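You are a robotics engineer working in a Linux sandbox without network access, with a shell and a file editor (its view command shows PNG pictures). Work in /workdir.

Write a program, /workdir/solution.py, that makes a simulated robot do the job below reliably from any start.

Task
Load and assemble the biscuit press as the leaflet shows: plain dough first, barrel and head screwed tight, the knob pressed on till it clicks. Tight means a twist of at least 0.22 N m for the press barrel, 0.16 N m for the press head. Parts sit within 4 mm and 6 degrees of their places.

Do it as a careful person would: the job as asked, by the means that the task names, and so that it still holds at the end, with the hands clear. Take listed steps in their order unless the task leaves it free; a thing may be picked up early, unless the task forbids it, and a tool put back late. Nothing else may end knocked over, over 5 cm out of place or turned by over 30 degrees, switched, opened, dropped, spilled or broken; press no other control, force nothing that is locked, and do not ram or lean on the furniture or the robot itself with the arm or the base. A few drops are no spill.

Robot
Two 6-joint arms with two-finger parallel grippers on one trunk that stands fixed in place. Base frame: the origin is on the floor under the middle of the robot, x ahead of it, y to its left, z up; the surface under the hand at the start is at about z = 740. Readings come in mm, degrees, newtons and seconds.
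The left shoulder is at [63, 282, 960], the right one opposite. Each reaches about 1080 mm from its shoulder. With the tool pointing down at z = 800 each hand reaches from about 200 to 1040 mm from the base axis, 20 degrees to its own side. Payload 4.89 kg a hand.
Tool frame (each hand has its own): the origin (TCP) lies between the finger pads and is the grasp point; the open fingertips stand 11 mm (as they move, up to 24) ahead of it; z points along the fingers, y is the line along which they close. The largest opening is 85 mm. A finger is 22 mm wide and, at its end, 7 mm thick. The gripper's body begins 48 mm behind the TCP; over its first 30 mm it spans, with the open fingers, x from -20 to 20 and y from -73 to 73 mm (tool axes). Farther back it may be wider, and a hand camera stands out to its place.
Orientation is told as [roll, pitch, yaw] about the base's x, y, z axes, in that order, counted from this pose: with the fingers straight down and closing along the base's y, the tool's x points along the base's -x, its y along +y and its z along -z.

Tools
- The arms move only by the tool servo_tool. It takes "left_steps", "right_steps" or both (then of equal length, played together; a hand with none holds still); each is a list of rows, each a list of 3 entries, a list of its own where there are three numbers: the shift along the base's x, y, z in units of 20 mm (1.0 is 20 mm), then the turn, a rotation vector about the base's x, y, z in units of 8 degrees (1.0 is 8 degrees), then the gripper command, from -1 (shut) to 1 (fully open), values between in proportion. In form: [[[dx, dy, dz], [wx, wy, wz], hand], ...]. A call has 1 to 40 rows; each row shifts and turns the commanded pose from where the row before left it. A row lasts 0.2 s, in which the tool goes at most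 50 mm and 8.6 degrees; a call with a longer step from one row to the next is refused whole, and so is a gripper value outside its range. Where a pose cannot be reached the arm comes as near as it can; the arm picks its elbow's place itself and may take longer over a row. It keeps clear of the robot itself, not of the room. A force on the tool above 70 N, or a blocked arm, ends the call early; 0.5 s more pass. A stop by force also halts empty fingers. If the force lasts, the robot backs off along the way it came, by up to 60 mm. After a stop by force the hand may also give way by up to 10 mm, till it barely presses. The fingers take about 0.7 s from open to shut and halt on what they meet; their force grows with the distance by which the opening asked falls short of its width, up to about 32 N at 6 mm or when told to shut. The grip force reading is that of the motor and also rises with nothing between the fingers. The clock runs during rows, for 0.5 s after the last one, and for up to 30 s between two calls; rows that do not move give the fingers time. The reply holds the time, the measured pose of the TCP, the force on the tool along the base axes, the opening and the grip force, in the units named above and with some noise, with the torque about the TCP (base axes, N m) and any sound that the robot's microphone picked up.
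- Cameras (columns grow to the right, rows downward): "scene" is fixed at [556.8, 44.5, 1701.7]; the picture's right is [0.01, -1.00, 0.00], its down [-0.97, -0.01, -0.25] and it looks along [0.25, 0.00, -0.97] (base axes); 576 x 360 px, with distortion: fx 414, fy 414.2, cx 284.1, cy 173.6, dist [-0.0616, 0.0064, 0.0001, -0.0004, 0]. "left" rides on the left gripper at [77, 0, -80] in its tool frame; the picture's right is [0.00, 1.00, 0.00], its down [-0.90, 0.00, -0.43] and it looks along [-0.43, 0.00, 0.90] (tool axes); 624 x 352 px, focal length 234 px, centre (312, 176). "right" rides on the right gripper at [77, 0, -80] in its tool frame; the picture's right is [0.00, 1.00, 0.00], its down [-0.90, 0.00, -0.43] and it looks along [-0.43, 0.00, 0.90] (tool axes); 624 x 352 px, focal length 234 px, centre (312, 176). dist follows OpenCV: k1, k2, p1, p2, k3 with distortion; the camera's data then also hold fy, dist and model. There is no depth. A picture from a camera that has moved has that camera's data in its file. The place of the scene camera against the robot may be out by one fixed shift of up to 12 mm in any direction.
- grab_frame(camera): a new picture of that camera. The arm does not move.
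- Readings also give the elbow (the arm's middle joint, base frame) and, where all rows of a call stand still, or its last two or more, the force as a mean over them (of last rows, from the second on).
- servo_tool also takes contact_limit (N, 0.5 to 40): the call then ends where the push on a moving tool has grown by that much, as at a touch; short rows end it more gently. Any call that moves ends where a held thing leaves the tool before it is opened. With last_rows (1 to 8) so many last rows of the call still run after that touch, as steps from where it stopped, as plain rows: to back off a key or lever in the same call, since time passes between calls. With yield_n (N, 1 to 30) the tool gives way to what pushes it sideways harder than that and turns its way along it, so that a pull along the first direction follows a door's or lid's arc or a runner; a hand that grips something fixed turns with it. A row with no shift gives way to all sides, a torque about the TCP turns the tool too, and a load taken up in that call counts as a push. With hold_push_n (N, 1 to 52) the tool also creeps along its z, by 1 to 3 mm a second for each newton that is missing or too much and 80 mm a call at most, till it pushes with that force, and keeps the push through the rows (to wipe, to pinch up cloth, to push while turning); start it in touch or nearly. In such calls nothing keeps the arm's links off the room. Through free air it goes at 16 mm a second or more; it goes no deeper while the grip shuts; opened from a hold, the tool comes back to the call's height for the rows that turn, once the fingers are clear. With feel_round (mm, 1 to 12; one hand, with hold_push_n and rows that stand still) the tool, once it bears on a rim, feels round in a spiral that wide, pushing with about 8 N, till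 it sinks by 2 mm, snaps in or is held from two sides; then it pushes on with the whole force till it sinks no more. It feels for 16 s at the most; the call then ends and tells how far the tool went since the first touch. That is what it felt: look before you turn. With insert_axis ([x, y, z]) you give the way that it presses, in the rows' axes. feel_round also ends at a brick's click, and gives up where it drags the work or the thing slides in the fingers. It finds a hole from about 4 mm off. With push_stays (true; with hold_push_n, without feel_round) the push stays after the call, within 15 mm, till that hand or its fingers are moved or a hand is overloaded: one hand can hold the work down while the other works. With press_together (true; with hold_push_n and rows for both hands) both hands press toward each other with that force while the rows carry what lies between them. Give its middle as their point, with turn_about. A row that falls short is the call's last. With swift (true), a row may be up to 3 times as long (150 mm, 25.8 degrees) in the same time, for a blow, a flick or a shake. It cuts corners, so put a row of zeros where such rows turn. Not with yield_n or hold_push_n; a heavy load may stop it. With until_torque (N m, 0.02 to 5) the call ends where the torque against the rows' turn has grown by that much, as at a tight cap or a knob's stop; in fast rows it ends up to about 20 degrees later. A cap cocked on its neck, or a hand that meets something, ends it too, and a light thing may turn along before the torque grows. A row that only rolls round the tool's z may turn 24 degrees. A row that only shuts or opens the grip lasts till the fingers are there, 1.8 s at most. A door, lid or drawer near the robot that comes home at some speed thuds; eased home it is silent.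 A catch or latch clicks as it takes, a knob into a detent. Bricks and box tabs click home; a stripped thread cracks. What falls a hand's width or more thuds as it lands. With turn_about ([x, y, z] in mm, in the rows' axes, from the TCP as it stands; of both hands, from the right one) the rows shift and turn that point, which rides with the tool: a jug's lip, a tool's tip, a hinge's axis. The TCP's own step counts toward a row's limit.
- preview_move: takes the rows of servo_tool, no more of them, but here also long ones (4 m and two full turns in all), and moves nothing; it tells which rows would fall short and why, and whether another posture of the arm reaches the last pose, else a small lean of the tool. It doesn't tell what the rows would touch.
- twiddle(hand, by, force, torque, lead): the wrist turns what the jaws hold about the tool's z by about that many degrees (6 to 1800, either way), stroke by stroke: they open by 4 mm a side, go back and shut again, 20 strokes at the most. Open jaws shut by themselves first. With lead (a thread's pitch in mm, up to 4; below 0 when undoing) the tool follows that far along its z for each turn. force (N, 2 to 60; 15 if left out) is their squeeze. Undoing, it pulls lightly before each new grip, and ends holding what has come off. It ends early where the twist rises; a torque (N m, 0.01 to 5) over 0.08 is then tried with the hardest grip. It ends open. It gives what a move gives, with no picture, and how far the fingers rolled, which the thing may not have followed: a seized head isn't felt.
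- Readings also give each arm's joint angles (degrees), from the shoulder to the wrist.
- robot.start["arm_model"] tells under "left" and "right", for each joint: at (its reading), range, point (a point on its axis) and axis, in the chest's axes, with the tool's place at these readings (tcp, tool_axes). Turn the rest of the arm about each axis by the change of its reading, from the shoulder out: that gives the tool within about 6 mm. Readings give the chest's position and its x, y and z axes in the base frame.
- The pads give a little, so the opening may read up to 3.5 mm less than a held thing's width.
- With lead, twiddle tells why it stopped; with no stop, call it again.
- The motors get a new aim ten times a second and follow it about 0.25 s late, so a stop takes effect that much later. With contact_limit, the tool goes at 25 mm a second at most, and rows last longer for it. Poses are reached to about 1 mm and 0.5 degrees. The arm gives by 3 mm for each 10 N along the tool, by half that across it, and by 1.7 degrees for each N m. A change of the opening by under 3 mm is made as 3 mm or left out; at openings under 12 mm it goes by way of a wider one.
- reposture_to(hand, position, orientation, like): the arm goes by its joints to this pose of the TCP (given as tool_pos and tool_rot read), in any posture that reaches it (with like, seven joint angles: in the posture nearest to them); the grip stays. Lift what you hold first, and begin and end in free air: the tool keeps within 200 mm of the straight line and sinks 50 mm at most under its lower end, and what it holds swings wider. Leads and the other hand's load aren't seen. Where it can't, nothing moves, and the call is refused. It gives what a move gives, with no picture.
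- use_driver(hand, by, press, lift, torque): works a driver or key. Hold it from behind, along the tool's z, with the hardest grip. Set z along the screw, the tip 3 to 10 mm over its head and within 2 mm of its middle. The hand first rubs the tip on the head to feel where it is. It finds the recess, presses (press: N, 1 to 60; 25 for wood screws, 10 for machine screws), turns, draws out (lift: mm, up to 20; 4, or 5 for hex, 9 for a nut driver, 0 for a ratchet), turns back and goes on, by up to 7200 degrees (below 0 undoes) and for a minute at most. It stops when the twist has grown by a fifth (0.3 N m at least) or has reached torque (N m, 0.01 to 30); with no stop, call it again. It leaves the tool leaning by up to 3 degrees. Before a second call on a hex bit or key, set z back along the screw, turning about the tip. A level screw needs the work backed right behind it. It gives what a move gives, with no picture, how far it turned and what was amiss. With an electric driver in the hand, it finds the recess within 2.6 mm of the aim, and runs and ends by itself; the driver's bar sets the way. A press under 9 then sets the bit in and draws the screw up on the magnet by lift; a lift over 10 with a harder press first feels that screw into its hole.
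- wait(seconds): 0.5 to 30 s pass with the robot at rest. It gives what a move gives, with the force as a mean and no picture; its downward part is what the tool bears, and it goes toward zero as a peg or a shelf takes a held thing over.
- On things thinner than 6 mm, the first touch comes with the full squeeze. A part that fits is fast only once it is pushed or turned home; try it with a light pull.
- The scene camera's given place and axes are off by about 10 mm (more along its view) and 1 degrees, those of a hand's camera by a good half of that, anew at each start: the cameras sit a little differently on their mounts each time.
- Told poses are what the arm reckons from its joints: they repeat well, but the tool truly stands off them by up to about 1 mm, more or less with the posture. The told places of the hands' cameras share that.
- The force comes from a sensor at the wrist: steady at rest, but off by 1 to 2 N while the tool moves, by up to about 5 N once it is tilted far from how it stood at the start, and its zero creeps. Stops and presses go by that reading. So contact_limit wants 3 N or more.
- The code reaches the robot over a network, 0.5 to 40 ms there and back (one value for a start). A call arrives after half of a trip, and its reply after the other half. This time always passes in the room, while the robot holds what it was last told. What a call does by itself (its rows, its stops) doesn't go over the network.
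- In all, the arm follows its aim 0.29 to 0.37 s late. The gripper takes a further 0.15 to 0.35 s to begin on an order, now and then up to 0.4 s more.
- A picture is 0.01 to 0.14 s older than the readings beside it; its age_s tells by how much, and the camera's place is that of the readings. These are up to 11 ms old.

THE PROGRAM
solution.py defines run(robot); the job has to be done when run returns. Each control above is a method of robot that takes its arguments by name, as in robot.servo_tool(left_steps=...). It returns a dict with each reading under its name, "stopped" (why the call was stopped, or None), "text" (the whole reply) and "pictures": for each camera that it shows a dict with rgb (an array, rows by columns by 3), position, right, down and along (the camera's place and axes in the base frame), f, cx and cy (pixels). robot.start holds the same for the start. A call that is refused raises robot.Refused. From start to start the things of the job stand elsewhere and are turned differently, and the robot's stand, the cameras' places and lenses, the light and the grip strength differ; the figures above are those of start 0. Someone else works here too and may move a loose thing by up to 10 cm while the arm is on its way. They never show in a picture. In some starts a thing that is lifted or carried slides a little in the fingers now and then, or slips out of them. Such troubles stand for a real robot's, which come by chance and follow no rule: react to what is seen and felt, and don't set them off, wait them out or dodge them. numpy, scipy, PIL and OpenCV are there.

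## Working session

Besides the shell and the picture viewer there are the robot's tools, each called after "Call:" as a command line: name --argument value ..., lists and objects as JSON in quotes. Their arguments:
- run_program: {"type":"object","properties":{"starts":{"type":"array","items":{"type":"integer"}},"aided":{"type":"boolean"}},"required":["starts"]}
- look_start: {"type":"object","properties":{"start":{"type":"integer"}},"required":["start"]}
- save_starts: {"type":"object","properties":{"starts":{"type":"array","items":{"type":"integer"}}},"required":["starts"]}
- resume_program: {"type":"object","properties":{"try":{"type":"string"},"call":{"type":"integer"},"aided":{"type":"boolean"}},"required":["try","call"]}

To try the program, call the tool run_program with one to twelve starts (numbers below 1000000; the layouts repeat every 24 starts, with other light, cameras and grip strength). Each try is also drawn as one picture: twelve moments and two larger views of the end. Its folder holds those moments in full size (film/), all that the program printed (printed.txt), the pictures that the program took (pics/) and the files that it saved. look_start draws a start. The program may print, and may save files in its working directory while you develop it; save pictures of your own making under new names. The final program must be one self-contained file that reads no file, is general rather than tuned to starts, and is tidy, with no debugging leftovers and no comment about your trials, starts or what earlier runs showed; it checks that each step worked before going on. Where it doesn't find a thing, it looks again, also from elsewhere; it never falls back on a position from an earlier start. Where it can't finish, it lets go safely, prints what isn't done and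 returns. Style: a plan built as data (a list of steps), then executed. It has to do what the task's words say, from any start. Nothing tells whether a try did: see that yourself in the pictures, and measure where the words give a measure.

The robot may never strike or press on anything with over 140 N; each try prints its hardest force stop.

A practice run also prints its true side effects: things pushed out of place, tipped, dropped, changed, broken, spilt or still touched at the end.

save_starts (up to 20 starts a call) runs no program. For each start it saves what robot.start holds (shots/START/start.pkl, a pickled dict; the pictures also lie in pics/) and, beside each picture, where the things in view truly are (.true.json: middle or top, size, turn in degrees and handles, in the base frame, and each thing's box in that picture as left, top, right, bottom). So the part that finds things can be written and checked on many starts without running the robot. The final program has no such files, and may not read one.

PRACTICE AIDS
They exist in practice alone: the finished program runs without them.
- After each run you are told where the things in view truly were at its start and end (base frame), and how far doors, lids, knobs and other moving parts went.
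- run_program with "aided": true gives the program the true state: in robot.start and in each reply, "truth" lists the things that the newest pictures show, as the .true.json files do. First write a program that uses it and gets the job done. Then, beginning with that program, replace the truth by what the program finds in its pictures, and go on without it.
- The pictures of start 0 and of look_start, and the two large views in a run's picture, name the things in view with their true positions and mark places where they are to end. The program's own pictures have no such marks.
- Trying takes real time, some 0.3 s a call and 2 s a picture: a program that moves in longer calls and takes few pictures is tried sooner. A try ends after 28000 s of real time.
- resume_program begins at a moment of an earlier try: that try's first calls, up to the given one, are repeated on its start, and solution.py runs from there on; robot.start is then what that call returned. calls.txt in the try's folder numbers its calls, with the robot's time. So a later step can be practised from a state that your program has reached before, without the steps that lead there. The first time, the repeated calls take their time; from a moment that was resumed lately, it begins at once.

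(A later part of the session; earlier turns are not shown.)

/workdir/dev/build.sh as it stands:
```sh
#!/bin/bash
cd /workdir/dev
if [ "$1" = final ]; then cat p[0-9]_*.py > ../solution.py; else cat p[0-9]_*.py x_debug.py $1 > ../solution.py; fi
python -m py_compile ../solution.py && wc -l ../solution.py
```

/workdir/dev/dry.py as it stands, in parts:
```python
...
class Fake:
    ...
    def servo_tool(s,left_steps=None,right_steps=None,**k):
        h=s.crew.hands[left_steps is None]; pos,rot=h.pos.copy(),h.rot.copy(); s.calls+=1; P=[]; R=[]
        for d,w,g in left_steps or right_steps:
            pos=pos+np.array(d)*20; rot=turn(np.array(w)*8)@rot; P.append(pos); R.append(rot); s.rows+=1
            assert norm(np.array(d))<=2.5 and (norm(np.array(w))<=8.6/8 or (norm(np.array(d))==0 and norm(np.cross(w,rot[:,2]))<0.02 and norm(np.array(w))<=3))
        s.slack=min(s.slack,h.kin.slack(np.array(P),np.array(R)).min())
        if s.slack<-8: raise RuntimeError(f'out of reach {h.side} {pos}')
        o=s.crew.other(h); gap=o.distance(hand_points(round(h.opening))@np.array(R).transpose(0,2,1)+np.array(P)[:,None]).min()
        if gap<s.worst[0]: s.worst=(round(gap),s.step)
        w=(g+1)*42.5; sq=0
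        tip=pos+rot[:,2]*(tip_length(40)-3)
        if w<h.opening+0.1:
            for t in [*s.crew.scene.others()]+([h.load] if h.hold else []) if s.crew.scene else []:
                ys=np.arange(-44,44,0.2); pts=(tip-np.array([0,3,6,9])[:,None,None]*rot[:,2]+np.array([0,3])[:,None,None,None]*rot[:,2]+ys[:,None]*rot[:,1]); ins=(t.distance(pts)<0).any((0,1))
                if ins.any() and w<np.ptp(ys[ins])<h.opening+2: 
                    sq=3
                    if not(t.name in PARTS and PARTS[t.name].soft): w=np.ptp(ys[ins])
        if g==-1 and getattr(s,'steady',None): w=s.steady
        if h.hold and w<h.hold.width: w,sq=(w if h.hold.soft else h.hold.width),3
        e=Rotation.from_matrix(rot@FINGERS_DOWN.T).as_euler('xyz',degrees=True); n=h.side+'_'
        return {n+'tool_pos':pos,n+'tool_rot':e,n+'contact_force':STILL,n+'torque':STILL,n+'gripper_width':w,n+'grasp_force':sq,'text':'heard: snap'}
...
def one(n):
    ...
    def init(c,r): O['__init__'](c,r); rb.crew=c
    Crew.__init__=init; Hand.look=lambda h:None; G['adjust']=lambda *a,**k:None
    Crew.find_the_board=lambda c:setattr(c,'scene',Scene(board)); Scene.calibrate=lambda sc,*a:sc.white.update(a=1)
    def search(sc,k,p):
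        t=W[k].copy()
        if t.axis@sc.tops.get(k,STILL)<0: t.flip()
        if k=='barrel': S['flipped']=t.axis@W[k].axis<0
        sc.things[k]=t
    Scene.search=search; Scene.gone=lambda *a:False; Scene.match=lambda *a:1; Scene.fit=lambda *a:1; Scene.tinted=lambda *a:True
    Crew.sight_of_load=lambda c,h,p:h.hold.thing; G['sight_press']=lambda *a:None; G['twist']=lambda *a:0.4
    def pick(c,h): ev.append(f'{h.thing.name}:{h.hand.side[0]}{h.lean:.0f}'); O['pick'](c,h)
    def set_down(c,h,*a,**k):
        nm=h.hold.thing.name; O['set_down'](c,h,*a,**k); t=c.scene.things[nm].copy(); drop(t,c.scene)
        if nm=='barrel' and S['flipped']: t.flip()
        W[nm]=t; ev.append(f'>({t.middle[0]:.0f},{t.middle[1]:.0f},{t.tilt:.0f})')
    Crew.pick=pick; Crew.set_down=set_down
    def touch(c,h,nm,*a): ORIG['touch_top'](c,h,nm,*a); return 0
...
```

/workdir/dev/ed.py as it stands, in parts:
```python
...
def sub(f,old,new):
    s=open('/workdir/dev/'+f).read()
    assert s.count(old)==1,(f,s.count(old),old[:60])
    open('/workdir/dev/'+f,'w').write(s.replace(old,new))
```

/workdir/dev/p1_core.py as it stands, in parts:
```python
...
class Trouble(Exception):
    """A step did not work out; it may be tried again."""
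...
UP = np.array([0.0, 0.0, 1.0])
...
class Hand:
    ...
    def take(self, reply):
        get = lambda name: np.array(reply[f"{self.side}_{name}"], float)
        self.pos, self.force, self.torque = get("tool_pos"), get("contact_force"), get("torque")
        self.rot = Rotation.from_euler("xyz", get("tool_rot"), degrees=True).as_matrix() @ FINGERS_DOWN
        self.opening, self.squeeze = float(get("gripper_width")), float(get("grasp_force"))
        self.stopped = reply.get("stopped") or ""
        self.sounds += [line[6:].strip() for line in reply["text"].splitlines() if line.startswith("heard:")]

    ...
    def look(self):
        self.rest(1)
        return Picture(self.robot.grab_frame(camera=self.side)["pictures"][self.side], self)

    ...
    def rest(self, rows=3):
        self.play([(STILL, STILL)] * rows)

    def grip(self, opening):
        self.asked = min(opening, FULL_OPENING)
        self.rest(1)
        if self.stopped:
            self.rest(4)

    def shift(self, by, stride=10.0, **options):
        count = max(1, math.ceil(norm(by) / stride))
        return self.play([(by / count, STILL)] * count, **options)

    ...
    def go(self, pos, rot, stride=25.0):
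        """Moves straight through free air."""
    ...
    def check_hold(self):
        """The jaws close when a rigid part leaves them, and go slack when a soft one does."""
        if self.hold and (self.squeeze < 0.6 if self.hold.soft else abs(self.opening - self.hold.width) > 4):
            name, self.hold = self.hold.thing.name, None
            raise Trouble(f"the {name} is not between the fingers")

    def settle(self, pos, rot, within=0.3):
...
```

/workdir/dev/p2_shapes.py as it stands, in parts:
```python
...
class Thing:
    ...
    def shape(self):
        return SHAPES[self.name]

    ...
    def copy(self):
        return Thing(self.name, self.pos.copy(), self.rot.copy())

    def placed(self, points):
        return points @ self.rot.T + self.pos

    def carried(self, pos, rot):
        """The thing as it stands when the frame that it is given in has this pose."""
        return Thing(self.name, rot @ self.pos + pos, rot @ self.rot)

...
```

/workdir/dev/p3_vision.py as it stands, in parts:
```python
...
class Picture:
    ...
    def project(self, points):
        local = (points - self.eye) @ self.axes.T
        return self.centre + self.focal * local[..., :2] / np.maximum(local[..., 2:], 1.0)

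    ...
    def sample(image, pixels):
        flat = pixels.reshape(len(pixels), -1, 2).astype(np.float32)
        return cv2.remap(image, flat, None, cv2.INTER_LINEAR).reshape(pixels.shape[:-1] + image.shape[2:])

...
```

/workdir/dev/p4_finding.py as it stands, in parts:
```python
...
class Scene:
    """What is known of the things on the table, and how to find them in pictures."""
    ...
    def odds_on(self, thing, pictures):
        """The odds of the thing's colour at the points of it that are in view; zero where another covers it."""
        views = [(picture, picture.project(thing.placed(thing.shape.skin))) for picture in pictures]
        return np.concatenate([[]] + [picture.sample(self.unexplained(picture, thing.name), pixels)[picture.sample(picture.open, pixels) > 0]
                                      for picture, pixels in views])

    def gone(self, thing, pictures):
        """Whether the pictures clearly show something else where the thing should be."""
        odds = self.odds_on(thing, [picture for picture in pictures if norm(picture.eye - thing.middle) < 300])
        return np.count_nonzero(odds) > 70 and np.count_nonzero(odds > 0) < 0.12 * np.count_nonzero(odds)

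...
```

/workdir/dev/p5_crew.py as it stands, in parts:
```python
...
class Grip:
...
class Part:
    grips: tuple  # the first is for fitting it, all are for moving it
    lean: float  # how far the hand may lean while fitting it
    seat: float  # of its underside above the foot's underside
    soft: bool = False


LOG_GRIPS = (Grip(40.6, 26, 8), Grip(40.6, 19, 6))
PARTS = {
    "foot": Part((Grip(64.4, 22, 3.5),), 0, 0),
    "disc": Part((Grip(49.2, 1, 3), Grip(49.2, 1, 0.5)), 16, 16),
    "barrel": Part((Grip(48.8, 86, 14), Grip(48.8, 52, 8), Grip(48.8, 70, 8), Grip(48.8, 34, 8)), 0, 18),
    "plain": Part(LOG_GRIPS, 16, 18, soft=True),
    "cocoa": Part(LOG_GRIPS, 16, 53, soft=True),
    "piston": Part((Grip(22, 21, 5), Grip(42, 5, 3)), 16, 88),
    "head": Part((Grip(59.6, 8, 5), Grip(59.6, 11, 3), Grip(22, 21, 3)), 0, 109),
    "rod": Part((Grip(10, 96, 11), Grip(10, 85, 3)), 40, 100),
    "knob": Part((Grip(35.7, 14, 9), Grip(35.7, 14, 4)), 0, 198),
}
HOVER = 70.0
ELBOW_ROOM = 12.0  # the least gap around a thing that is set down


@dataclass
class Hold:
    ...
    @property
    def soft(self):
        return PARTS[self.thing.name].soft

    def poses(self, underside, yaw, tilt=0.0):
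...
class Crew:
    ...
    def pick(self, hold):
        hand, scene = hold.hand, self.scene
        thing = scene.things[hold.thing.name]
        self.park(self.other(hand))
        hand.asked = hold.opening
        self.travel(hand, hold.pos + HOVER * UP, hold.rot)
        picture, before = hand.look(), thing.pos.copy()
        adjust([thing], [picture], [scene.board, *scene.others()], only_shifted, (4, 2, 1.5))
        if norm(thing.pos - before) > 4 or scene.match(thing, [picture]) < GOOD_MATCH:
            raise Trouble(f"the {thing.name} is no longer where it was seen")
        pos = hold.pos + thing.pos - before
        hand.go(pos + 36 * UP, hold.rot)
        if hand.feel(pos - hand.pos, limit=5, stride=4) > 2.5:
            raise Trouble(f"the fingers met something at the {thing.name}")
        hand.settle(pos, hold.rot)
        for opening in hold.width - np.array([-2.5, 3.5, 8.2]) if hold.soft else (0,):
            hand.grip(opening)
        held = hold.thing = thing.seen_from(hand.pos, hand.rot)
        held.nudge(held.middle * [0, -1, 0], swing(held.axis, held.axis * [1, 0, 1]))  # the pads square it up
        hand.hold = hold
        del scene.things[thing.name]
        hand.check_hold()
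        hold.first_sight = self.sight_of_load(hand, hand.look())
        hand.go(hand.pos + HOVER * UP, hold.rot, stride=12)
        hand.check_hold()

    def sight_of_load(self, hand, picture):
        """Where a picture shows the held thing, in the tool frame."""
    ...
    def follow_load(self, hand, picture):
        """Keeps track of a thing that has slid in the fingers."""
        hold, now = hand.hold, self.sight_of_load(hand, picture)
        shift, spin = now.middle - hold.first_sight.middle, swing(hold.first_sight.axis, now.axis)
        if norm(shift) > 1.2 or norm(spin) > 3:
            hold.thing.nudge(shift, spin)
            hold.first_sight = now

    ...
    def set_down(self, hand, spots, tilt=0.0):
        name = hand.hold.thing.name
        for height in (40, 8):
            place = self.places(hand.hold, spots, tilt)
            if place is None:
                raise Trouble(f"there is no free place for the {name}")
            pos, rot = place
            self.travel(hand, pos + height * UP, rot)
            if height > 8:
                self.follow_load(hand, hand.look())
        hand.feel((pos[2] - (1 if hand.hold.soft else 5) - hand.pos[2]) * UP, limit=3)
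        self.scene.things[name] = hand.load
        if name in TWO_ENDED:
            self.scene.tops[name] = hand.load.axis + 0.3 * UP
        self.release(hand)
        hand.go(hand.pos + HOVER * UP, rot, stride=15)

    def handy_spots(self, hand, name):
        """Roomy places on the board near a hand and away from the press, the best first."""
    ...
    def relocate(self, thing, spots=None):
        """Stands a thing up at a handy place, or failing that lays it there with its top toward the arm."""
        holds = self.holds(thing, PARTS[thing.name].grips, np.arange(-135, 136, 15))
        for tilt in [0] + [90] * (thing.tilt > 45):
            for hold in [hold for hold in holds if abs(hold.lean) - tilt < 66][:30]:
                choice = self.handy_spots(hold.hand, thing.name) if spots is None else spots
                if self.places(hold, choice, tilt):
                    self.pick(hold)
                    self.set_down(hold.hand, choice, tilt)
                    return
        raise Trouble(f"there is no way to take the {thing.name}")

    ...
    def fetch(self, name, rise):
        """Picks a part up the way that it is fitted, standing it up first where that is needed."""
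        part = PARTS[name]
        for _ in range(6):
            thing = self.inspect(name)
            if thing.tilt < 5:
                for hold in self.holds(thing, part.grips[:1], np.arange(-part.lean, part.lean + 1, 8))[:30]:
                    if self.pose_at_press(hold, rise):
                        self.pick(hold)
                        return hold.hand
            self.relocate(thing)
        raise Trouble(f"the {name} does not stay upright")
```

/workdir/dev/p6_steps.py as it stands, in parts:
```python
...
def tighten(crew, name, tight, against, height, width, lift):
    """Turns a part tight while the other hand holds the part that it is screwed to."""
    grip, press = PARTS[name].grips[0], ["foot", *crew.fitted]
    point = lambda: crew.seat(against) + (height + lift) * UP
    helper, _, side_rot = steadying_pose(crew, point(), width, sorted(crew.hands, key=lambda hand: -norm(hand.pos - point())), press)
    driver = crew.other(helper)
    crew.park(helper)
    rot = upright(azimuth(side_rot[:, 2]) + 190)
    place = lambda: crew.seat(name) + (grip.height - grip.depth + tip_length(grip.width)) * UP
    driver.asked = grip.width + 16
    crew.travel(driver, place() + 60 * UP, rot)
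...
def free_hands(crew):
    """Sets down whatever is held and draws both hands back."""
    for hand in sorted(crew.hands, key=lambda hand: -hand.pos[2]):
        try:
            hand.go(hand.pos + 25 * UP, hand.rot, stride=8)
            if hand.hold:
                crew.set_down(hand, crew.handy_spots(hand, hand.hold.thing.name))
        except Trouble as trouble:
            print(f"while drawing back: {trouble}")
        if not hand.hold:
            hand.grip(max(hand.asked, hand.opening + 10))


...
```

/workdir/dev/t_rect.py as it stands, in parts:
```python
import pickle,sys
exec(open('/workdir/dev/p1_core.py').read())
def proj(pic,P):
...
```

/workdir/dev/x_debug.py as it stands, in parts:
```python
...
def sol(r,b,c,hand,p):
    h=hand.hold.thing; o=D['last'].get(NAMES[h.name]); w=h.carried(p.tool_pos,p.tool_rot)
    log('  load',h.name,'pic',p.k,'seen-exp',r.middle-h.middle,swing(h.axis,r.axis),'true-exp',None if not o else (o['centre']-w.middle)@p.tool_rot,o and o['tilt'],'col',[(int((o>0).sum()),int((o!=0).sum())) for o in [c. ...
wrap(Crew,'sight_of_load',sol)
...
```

Call:
resume_program --try "031_start7" --call 319

```text
start 7: the program ran to its end; ended at 565 s after 61 calls; force stops 0; side effects: press plain broken; picture: runs/044_start7/film.png
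truly, at the start (base frame, mm): biscuit press foot middle [868.0, 98.0, 765.0], turned 103.0 degrees; star disc middle [848.0, 348.0, 793.0], turned -89.0 degrees; plain dough log middle [751.0, 384.0, 769.0], turned 31.0 degrees; cocoa dough log middle [690.0, -31.0, 769.0], turned -4.0 degrees; press piston middle [676.0, 102.0, 765.0], turned -158.0 degrees; press rod middle [849.0, 278.0, 813.0], turned -89.0 degrees; press barrel middle [770.0, 227.0, 802.0], turned -89.0 degrees; press head middle [677.0, 191.0, 765.0], turned 58.0 degrees; press knob middle [850.0, -87.0, 764.0], turned -45.0 degrees; door lever middle [489.0, 772.0, 1021.0], turned to -0.0 degrees (shut 0.0, open 40.0); beech holder middle [849.0, 318.0, 772.0], turned -89.0 degrees; green prep board middle [811.0, 158.0, 746.0], turned -89.0 degrees
truly, at the end (base frame, mm): biscuit press foot middle [775.0, -2.0, 765.0], turned 96.0 degrees; star disc middle [775.0, -2.0, 769.0], turned -97.0 degrees; plain dough log middle [750.0, 384.0, 769.0], turned 31.0 degrees; cocoa dough log middle [690.0, -31.0, 769.0], turned -4.0 degrees; press piston middle [676.0, 102.0, 765.0], turned -158.0 degrees; press rod middle [849.0, 278.0, 813.0], turned -89.0 degrees; press barrel middle [775.0, -2.0, 820.0], turned 46.0 degrees; press head middle [677.0, 191.0, 765.0], turned 58.0 degrees; press knob middle [850.0, -87.0, 764.0], turned -45.0 degrees; beech holder middle [849.0, 318.0, 772.0], turned -89.0 degrees; green prep board middle [811.0, 158.0, 746.0], turned -89.0 degrees
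truly, parts that move: door lever turns from 0 (shut) to 40 (open) degrees: -0 at the start, -0 to -0 on the way, -0 at the end
43.2 40.0 37.7 35.1 | asked 35.3 F 1.9
44.1 41.2 38.3 36.0 | asked 35.9 F 1.3
44.1 40.9 38.3 35.7 | asked 35.9 F 1.5
42.9 39.7 37.1 34.8 | asked 34.7 F 2.0
43.5 40.9 38.0 35.7 | asked 35.6 F 1.5
44.4 41.5 38.3 36.0 | asked 35.9 F 1.1
42.9 40.0 37.7 35.7! | asked 35.3 F 0.0
43.5 40.9 37.7 35.1 | asked 35.3 F 0.8
44.1 41.2 38.0 35.7 | asked 35.6 F 1.0
43.5 40.3 37.7 34.8 | asked 35.3 F 1.4
44.1 40.9 38.0 35.1 | asked 35.6 F 0.8
44.4 41.2 38.3 35.7 | asked 35.9 F 1.3
```

```bash
cd /workdir && cat > dev/x_t2.py <<'EOF'
def run(robot):
    side='left' if robot.start['left_gripper_width']<80 else 'right'
    A=[56]; R=[robot.start]
    def p(rows):
        r=robot.servo_tool(**{side+'_steps':[[(np.array(d)/20).tolist(),(np.array(w)/8).tolist(),A[0]/42.5-1] for d,w in rows]}); R[0]=r
        return f"{r[side+'_gripper_width']}"+'!'*bool(r['stopped'])
    Z=[0,0,0]
    def g(w): A[0]=w; return p([(Z,Z)])
    out=[]
    for k in range(40):
        g(50); g(42.6); a=g(39.2); out+=[a*('!' in a)+g(35.8)]
    print(*out)
    g(50)
EOF
dev/build.sh x_t2.py
```

```text
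1773 ../solution.py
```

Call:
resume_program --try "031_start7" --call 319

```text
start 7: the program ran to its end; ended at 708 s after 161 calls; force stops 0; side effects: none; picture: runs/045_start7/film.png
truly, at the start (base frame, mm): biscuit press foot middle [868.0, 98.0, 765.0], turned 103.0 degrees; star disc middle [848.0, 348.0, 793.0], turned -89.0 degrees; plain dough log middle [751.0, 384.0, 769.0], turned 31.0 degrees; cocoa dough log middle [690.0, -31.0, 769.0], turned -4.0 degrees; press piston middle [676.0, 102.0, 765.0], turned -158.0 degrees; press rod middle [849.0, 278.0, 813.0], turned -89.0 degrees; press barrel middle [770.0, 227.0, 802.0], turned -89.0 degrees; press head middle [677.0, 191.0, 765.0], turned 58.0 degrees; press knob middle [850.0, -87.0, 764.0], turned -45.0 degrees; door lever middle [489.0, 772.0, 1021.0], turned to -0.0 degrees (shut 0.0, open 40.0); beech holder middle [849.0, 318.0, 772.0], turned -89.0 degrees; green prep board middle [811.0, 158.0, 746.0], turned -89.0 degrees
truly, at the end (base frame, mm): biscuit press foot middle [775.0, -2.0, 765.0], turned 96.0 degrees; star disc middle [775.0, -2.0, 769.0], turned -97.0 degrees; plain dough log middle [750.0, 384.0, 769.0], turned 30.0 degrees; cocoa dough log middle [690.0, -31.0, 769.0], turned -4.0 degrees; press piston middle [676.0, 102.0, 765.0], turned -158.0 degrees; press rod middle [849.0, 278.0, 813.0], turned -89.0 degrees; press barrel middle [775.0, -2.0, 820.0], turned 46.0 degrees; press head middle [677.0, 191.0, 765.0], turned 58.0 degrees; press knob middle [850.0, -87.0, 764.0], turned -45.0 degrees; beech holder middle [849.0, 318.0, 772.0], turned -89.0 degrees; green prep board middle [811.0, 158.0, 746.0], turned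 -89.0 degrees
truly, parts that move: door lever turns from 0 (shut) to 40 (open) degrees: -0 at the start, -0 to -0 on the way, -0 at the end
43.5 36.5 36.0 36.0 36.5 35.7 36.0 36.5 36.5 35.7 36.0 36.5 36.5 36.0 36.0 36.5 36.5 35.7 36.0 36.5 36.5 35.7 36.0 36.5 36.5 35.7 36.0 36.5 36.5 35.7 36.0 36.5 36.5 36.5 35.7 36.0 36.5 36.5 36.5 35.7
```

```bash
cd /workdir && ls runs/045_start7; grep -n "" runs/045_start7/calls.txt | sed -n '316,332p' | cut -c1-250
```

```text
calls.txt
film
film.png
log.txt
printed.txt
solution.py
316:316 476.3 s servo_tool
317:317 477.2 s servo_tool
318:318 478.1 s servo_tool
319:319 478.9 s servo_tool
320:320 480.2 s servo_tool
321:321 481.5 s servo_tool
322:322 483.1 s servo_tool
323:323 484.6 s servo_tool
324:324 486.3 s servo_tool
325:325 487.6 s servo_tool
326:326 489.2 s servo_tool
327:327 490.8 s servo_tool
328:328 492.0 s servo_tool
329:329 493.3 s servo_tool
330:330 494.9 s servo_tool
331:331 496.5 s servo_tool
332:332 497.8 s servo_tool
```

```bash
cd /workdir && cat > dev/x_t2.py <<'EOF'
def run(robot):
    side='left' if robot.start['left_gripper_width']<80 else 'right'
    A=[56]; R=[robot.start]
    def p(rows):
        r=robot.servo_tool(**{side+'_steps':[[(np.array(d)/20).tolist(),(np.array(w)/8).tolist(),A[0]/42.5-1] for d,w in rows]}); R[0]=r
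        return f"{r[side+'_gripper_width']}/{r[side+'_grasp_force']}"+'!'*bool(r['stopped'])
    Z=[0,0,0]
    def g(w): A[0]=w; return p([(Z,Z)])
    print(robot.start[side+'_gripper_width'],g(50),g(42.6),g(39.2),g(35.8)); print(R[0]['text'][:300]); print(p([(Z,Z)]*5),p([(Z,Z)]*5))
    for k in range(3): print(g(50),g(42.6),g(39.2),g(35.8))
    g(50)
EOF
dev/build.sh x_t2.py
```

```text
1771 ../solution.py
```

Call:
resume_program --try "031_start7" --call 319

```text
start 7: the program ran to its end; ended at 506 s after 19 calls; force stops 0; side effects: none; picture: runs/046_start7/film.png
truly, at the start (base frame, mm): biscuit press foot middle [868.0, 98.0, 765.0], turned 103.0 degrees; star disc middle [848.0, 348.0, 793.0], turned -89.0 degrees; plain dough log middle [751.0, 384.0, 769.0], turned 31.0 degrees; cocoa dough log middle [690.0, -31.0, 769.0], turned -4.0 degrees; press piston middle [676.0, 102.0, 765.0], turned -158.0 degrees; press rod middle [849.0, 278.0, 813.0], turned -89.0 degrees; press barrel middle [770.0, 227.0, 802.0], turned -89.0 degrees; press head middle [677.0, 191.0, 765.0], turned 58.0 degrees; press knob middle [850.0, -87.0, 764.0], turned -45.0 degrees; door lever middle [489.0, 772.0, 1021.0], turned to -0.0 degrees (shut 0.0, open 40.0); beech holder middle [849.0, 318.0, 772.0], turned -89.0 degrees; green prep board middle [811.0, 158.0, 746.0], turned -89.0 degrees
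truly, at the end (base frame, mm): biscuit press foot middle [775.0, -2.0, 765.0], turned 96.0 degrees; star disc middle [775.0, -2.0, 769.0], turned -97.0 degrees; plain dough log middle [751.0, 384.0, 769.0], turned 31.0 degrees; cocoa dough log middle [690.0, -31.0, 769.0], turned -4.0 degrees; press piston middle [676.0, 102.0, 765.0], turned -158.0 degrees; press rod middle [849.0, 278.0, 813.0], turned -89.0 degrees; press barrel middle [775.0, -2.0, 820.0], turned 46.0 degrees; press head middle [677.0, 191.0, 765.0], turned 58.0 degrees; press knob middle [850.0, -87.0, 764.0], turned -45.0 degrees; beech holder middle [849.0, 318.0, 772.0], turned -89.0 degrees; green prep board middle [811.0, 158.0, 746.0], turned -89.0 degrees
truly, parts that move: door lever turns from 0 (shut) to 40 (open) degrees: -0 at the start, -0 to -0 on the way, -0 at the end
57.1 49.9/0.2 43.2/0.0 39.1/0.1 43.5/0.0
time_s: 484.6
left_tool_pos: [750.8, 383.9, 792.2]
left_tool_rot: [0.2, 0.1, 0.0]
left_contact_force: [-0.6, -0.2, -0.3]
left_mean force: [-0.8, -0.03, 0.44]
left_torque: [0.01, -0.06, 0.01]
left_gripper_width: 43.5
left_grasp_force: 0.0
left_joint angles: [-8.1, 40.5, 0.0, 88.9, 129.4, 90.2, -8.1]

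36.0/0.0! 36.5/1.5
50.5/0.2 42.3/0.1 39.1/0.0 35.7/1.2
49.6/0.1 42.9/0.1 39.7/0.1 36.0/1.4
49.9/0.0 43.2/0.1 39.1/0.1 36.5/0.6
```

```bash
cd /workdir/dev
python - <<'EOF'
from ed import sub
sub('p1_core.py','''    def shift(self, by,''','''    def cradle(self, width):
        """Closes on a soft thing in small steps, just far enough to carry it."""
        for opening in (width + 2, width - 1.4, width - 4.8):
            self.grip(opening)
        for _ in range(4):
            self.rest(5)
            if not self.stopped and abs(self.opening - self.asked) < 1.5:
                return
        raise Trouble("the jaws do not come to rest")

    def shift(self, by,''')
sub('p1_core.py','''        """The jaws close when a rigid part leaves them, and go slack when a soft one does."""
        if self.hold and (self.squeeze < 0.6 if self.hold.soft else abs(self.opening - self.hold.width) > 4):
            name, self.hold = self.hold.thing.name, None
            raise Trouble(f"the {name} is not between the fingers")
''','''        """The jaws close when a rigid part leaves them."""
        if self.hold and not self.hold.part.soft and abs(self.opening - self.hold.width) > 4:
            self.lose_hold()

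    def lose_hold(self):
        name, self.hold = self.hold.thing.name, None
        raise Trouble(f"the {name} is not between the fingers")
''')
sub('p1_core.py','''        self.opening, self.squeeze = float(get("gripper_width")), float(get("grasp_force"))''','''        self.opening = float(get("gripper_width"))''')
sub('p5_crew.py','''    grips: tuple  # the first is for fitting it, all are for moving it
    lean: float  # how far the hand may lean while fitting it
    seat: float  # of its underside above the foot's underside
    soft: bool = False


LOG_GRIPS = (Grip(40.6, 26, 8), Grip(40.6, 19, 6))
PARTS = {
    "foot": Part((Grip(64.4, 22, 3.5),), 0, 0),
    "disc": Part((Grip(49.2, 1, 3), Grip(49.2, 1, 0.5)), 16, 16),
    "barrel": Part((Grip(48.8, 86, 14), Grip(48.8, 52, 8), Grip(48.8, 70, 8), Grip(48.8, 34, 8)), 0, 18),
    "plain": Part(LOG_GRIPS, 16, 18, soft=True),
    "cocoa": Part(LOG_GRIPS, 16, 53, soft=True),
    "piston": Part((Grip(22, 21, 5), Grip(42, 5, 3)), 16, 88),
    "head": Part((Grip(59.6, 8, 5), Grip(59.6, 11, 3), Grip(22, 21, 3)), 0, 109),
    "rod": Part((Grip(10, 96, 11), Grip(10, 85, 3)), 40, 100),
    "knob": Part((Grip(35.7, 14, 9), Grip(35.7, 14, 4)), 0, 198),
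}
''','''    seat: float  # of its underside above the foot's underside
    lean: float  # how far the hand may lean while fitting it
    fitting: list  # the grips by which it can be fitted
    moving: list  # the grips by which it can be moved or stood up
    soft: bool = False
    slender: bool = False  # it does not stand by itself


PARTS = {
    "foot": Part(0, 0, [], [Grip(64.4, 22, 3.5)]),
    "disc": Part(16, 16, [Grip(49.2, 1, 3), Grip(49.2, 1, 0.5)], [Grip(49.2, 1, 3), Grip(49.2, 1, 0.5)]),
    "barrel": Part(18, 0, [Grip(48.8, 86, 14)], [Grip(48.8, 86, 14), Grip(48.8, 52, 8), Grip(48.8, 70, 8), Grip(48.8, 34, 8)]),
    "plain": Part(18, 16, [Grip(40.6, 26, 8)], [Grip(40.6, 17.5, 8)], soft=True),
    "cocoa": Part(53, 16, [Grip(40.6, 26, 8)], [Grip(40.6, 17.5, 8)], soft=True),
    "piston": Part(88, 16, [Grip(22, 21, 5)], [Grip(22, 21, 5), Grip(42, 5, 3)]),
    "head": Part(109, 0, [Grip(59.6, 8, 5)], [Grip(59.6, 8, 5), Grip(59.6, 11, 3), Grip(22, 21, 3)]),
    "rod": Part(100, 88, [Grip(10, 96, 11), Grip(10, 85, 3.5)], [Grip(10, 85, 3.5), Grip(10, 55, 3.5)], slender=True),
    "knob": Part(198, 0, [Grip(35.7, 14, 9)], [Grip(35.7, 14, 9), Grip(35.7, 14, 4)]),
}
''')
sub('p5_crew.py','''    def soft(self):
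        return PARTS[self.thing.name].soft
''','''    def part(self):
        return PARTS[self.thing.name]
''')
sub('p5_crew.py','''        for opening in hold.width - np.array([-2.5, 3.5, 8.2]) if hold.soft else (0,):
            hand.grip(opening)
''','''        if hold.part.soft:
            hand.cradle(hold.width)
        else:
            hand.grip(0)
''')
sub('p5_crew.py','''        hold.first_sight = self.sight_of_load(hand, hand.look())
        hand.go(hand.pos + HOVER * UP, hold.rot, stride=12)
        hand.check_hold()
''','''        hold.first_sight = held.copy() if hold.part.slender else self.sight_of_load(hand, hand.look())
        hand.go(hand.pos + HOVER * UP, hold.rot, stride=12)
        self.follow_load(hand, hand.look())
''')
sub('p5_crew.py','''        """Keeps track of a thing that has slid in the fingers."""
        hold, now = hand.hold, self.sight_of_load(hand, picture)
''','''        """Checks that the held thing is still there, and keeps track of it if it has slid in the fingers."""
        hand.check_hold()
        if hand.hold.part.soft and self.scene.colour_share(hand.load, picture) < 0.3:
            hand.lose_hold()
        hold, now = hand.hold, self.sight_of_load(hand, picture)
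''')
sub('p5_crew.py','''(1 if hand.hold.soft else 5)''','''(1 if hand.hold.part.soft else 5)''')
sub('p5_crew.py','''        holds = self.holds(thing, PARTS[thing.name].grips, np.arange(-135, 136, 15))
        for tilt in [0] + [90] * (thing.tilt > 45):
''','''        part = PARTS[thing.name]
        holds = self.holds(thing, part.moving, np.arange(-135, 136, 15))
        for tilt in [90] if part.slender else [0] + [90] * (thing.tilt > 45):
''')
sub('p5_crew.py','''            if thing.tilt < 5:
                for hold in self.holds(thing, part.grips[:1], np''','''            if thing.tilt < 5 or part.slender:
                for hold in self.holds(thing, part.fitting, np''')
sub('p4_finding.py','''    def gone(self''','''    def colour_share(self, thing, picture):
        """How much of what the picture should show of a thing has its colour."""
        odds = picture.sample(self.odds(picture, thing.shape.colour), picture.project(thing.placed(thing.shape.skin)))
        return np.count_nonzero(odds > 0) / (np.count_nonzero(odds) + 1)

    def gone(self''')
sub('p6_steps.py','''PARTS[name].grips[0]''','''PARTS[name].fitting[0]''')
sub('p6_steps.py','''                crew.set_down(hand, crew.handy_spots(hand, hand.hold.thing.name))
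        except''','''                crew.set_down(hand, crew.handy_spots(hand, hand.hold.thing.name), tilt=90 * hand.hold.part.slender)
        except''')
sub('x_debug.py',"""'col',[(int((o>0).sum()),int((o!=0).sum())) for o in [c.scene.odds_on(r.carried(p.tool_pos,p.tool_rot),[p])]])""","""'col',round(c.scene.colour_share(w,p),2))""")
sub('dry.py',"if h.hold.soft else","if h.hold.part.soft else")
sub('dry.py',"Scene.gone=lambda *a:False;","Scene.gone=lambda *a:False; Scene.colour_share=lambda *a:1;")
EOF
grep -n "squeeze\|\.grips\|\.soft" p*.py; ./build.sh && python dry.py -q 0:24
```

```text
p1_core.py:294:        if self.hold and not self.hold.part.soft and abs(self.opening - self.hold.width) > 4:
p5_crew.py:272:        if hold.part.soft:
p5_crew.py:297:        if hand.hold.part.soft and self.scene.colour_share(hand.load, picture) < 0.3:
p5_crew.py:336:        hand.feel((pos[2] - (1 if hand.hold.part.soft else 5) - hand.pos[2]) * UP, limit=3)
1785 ../solution.py
```

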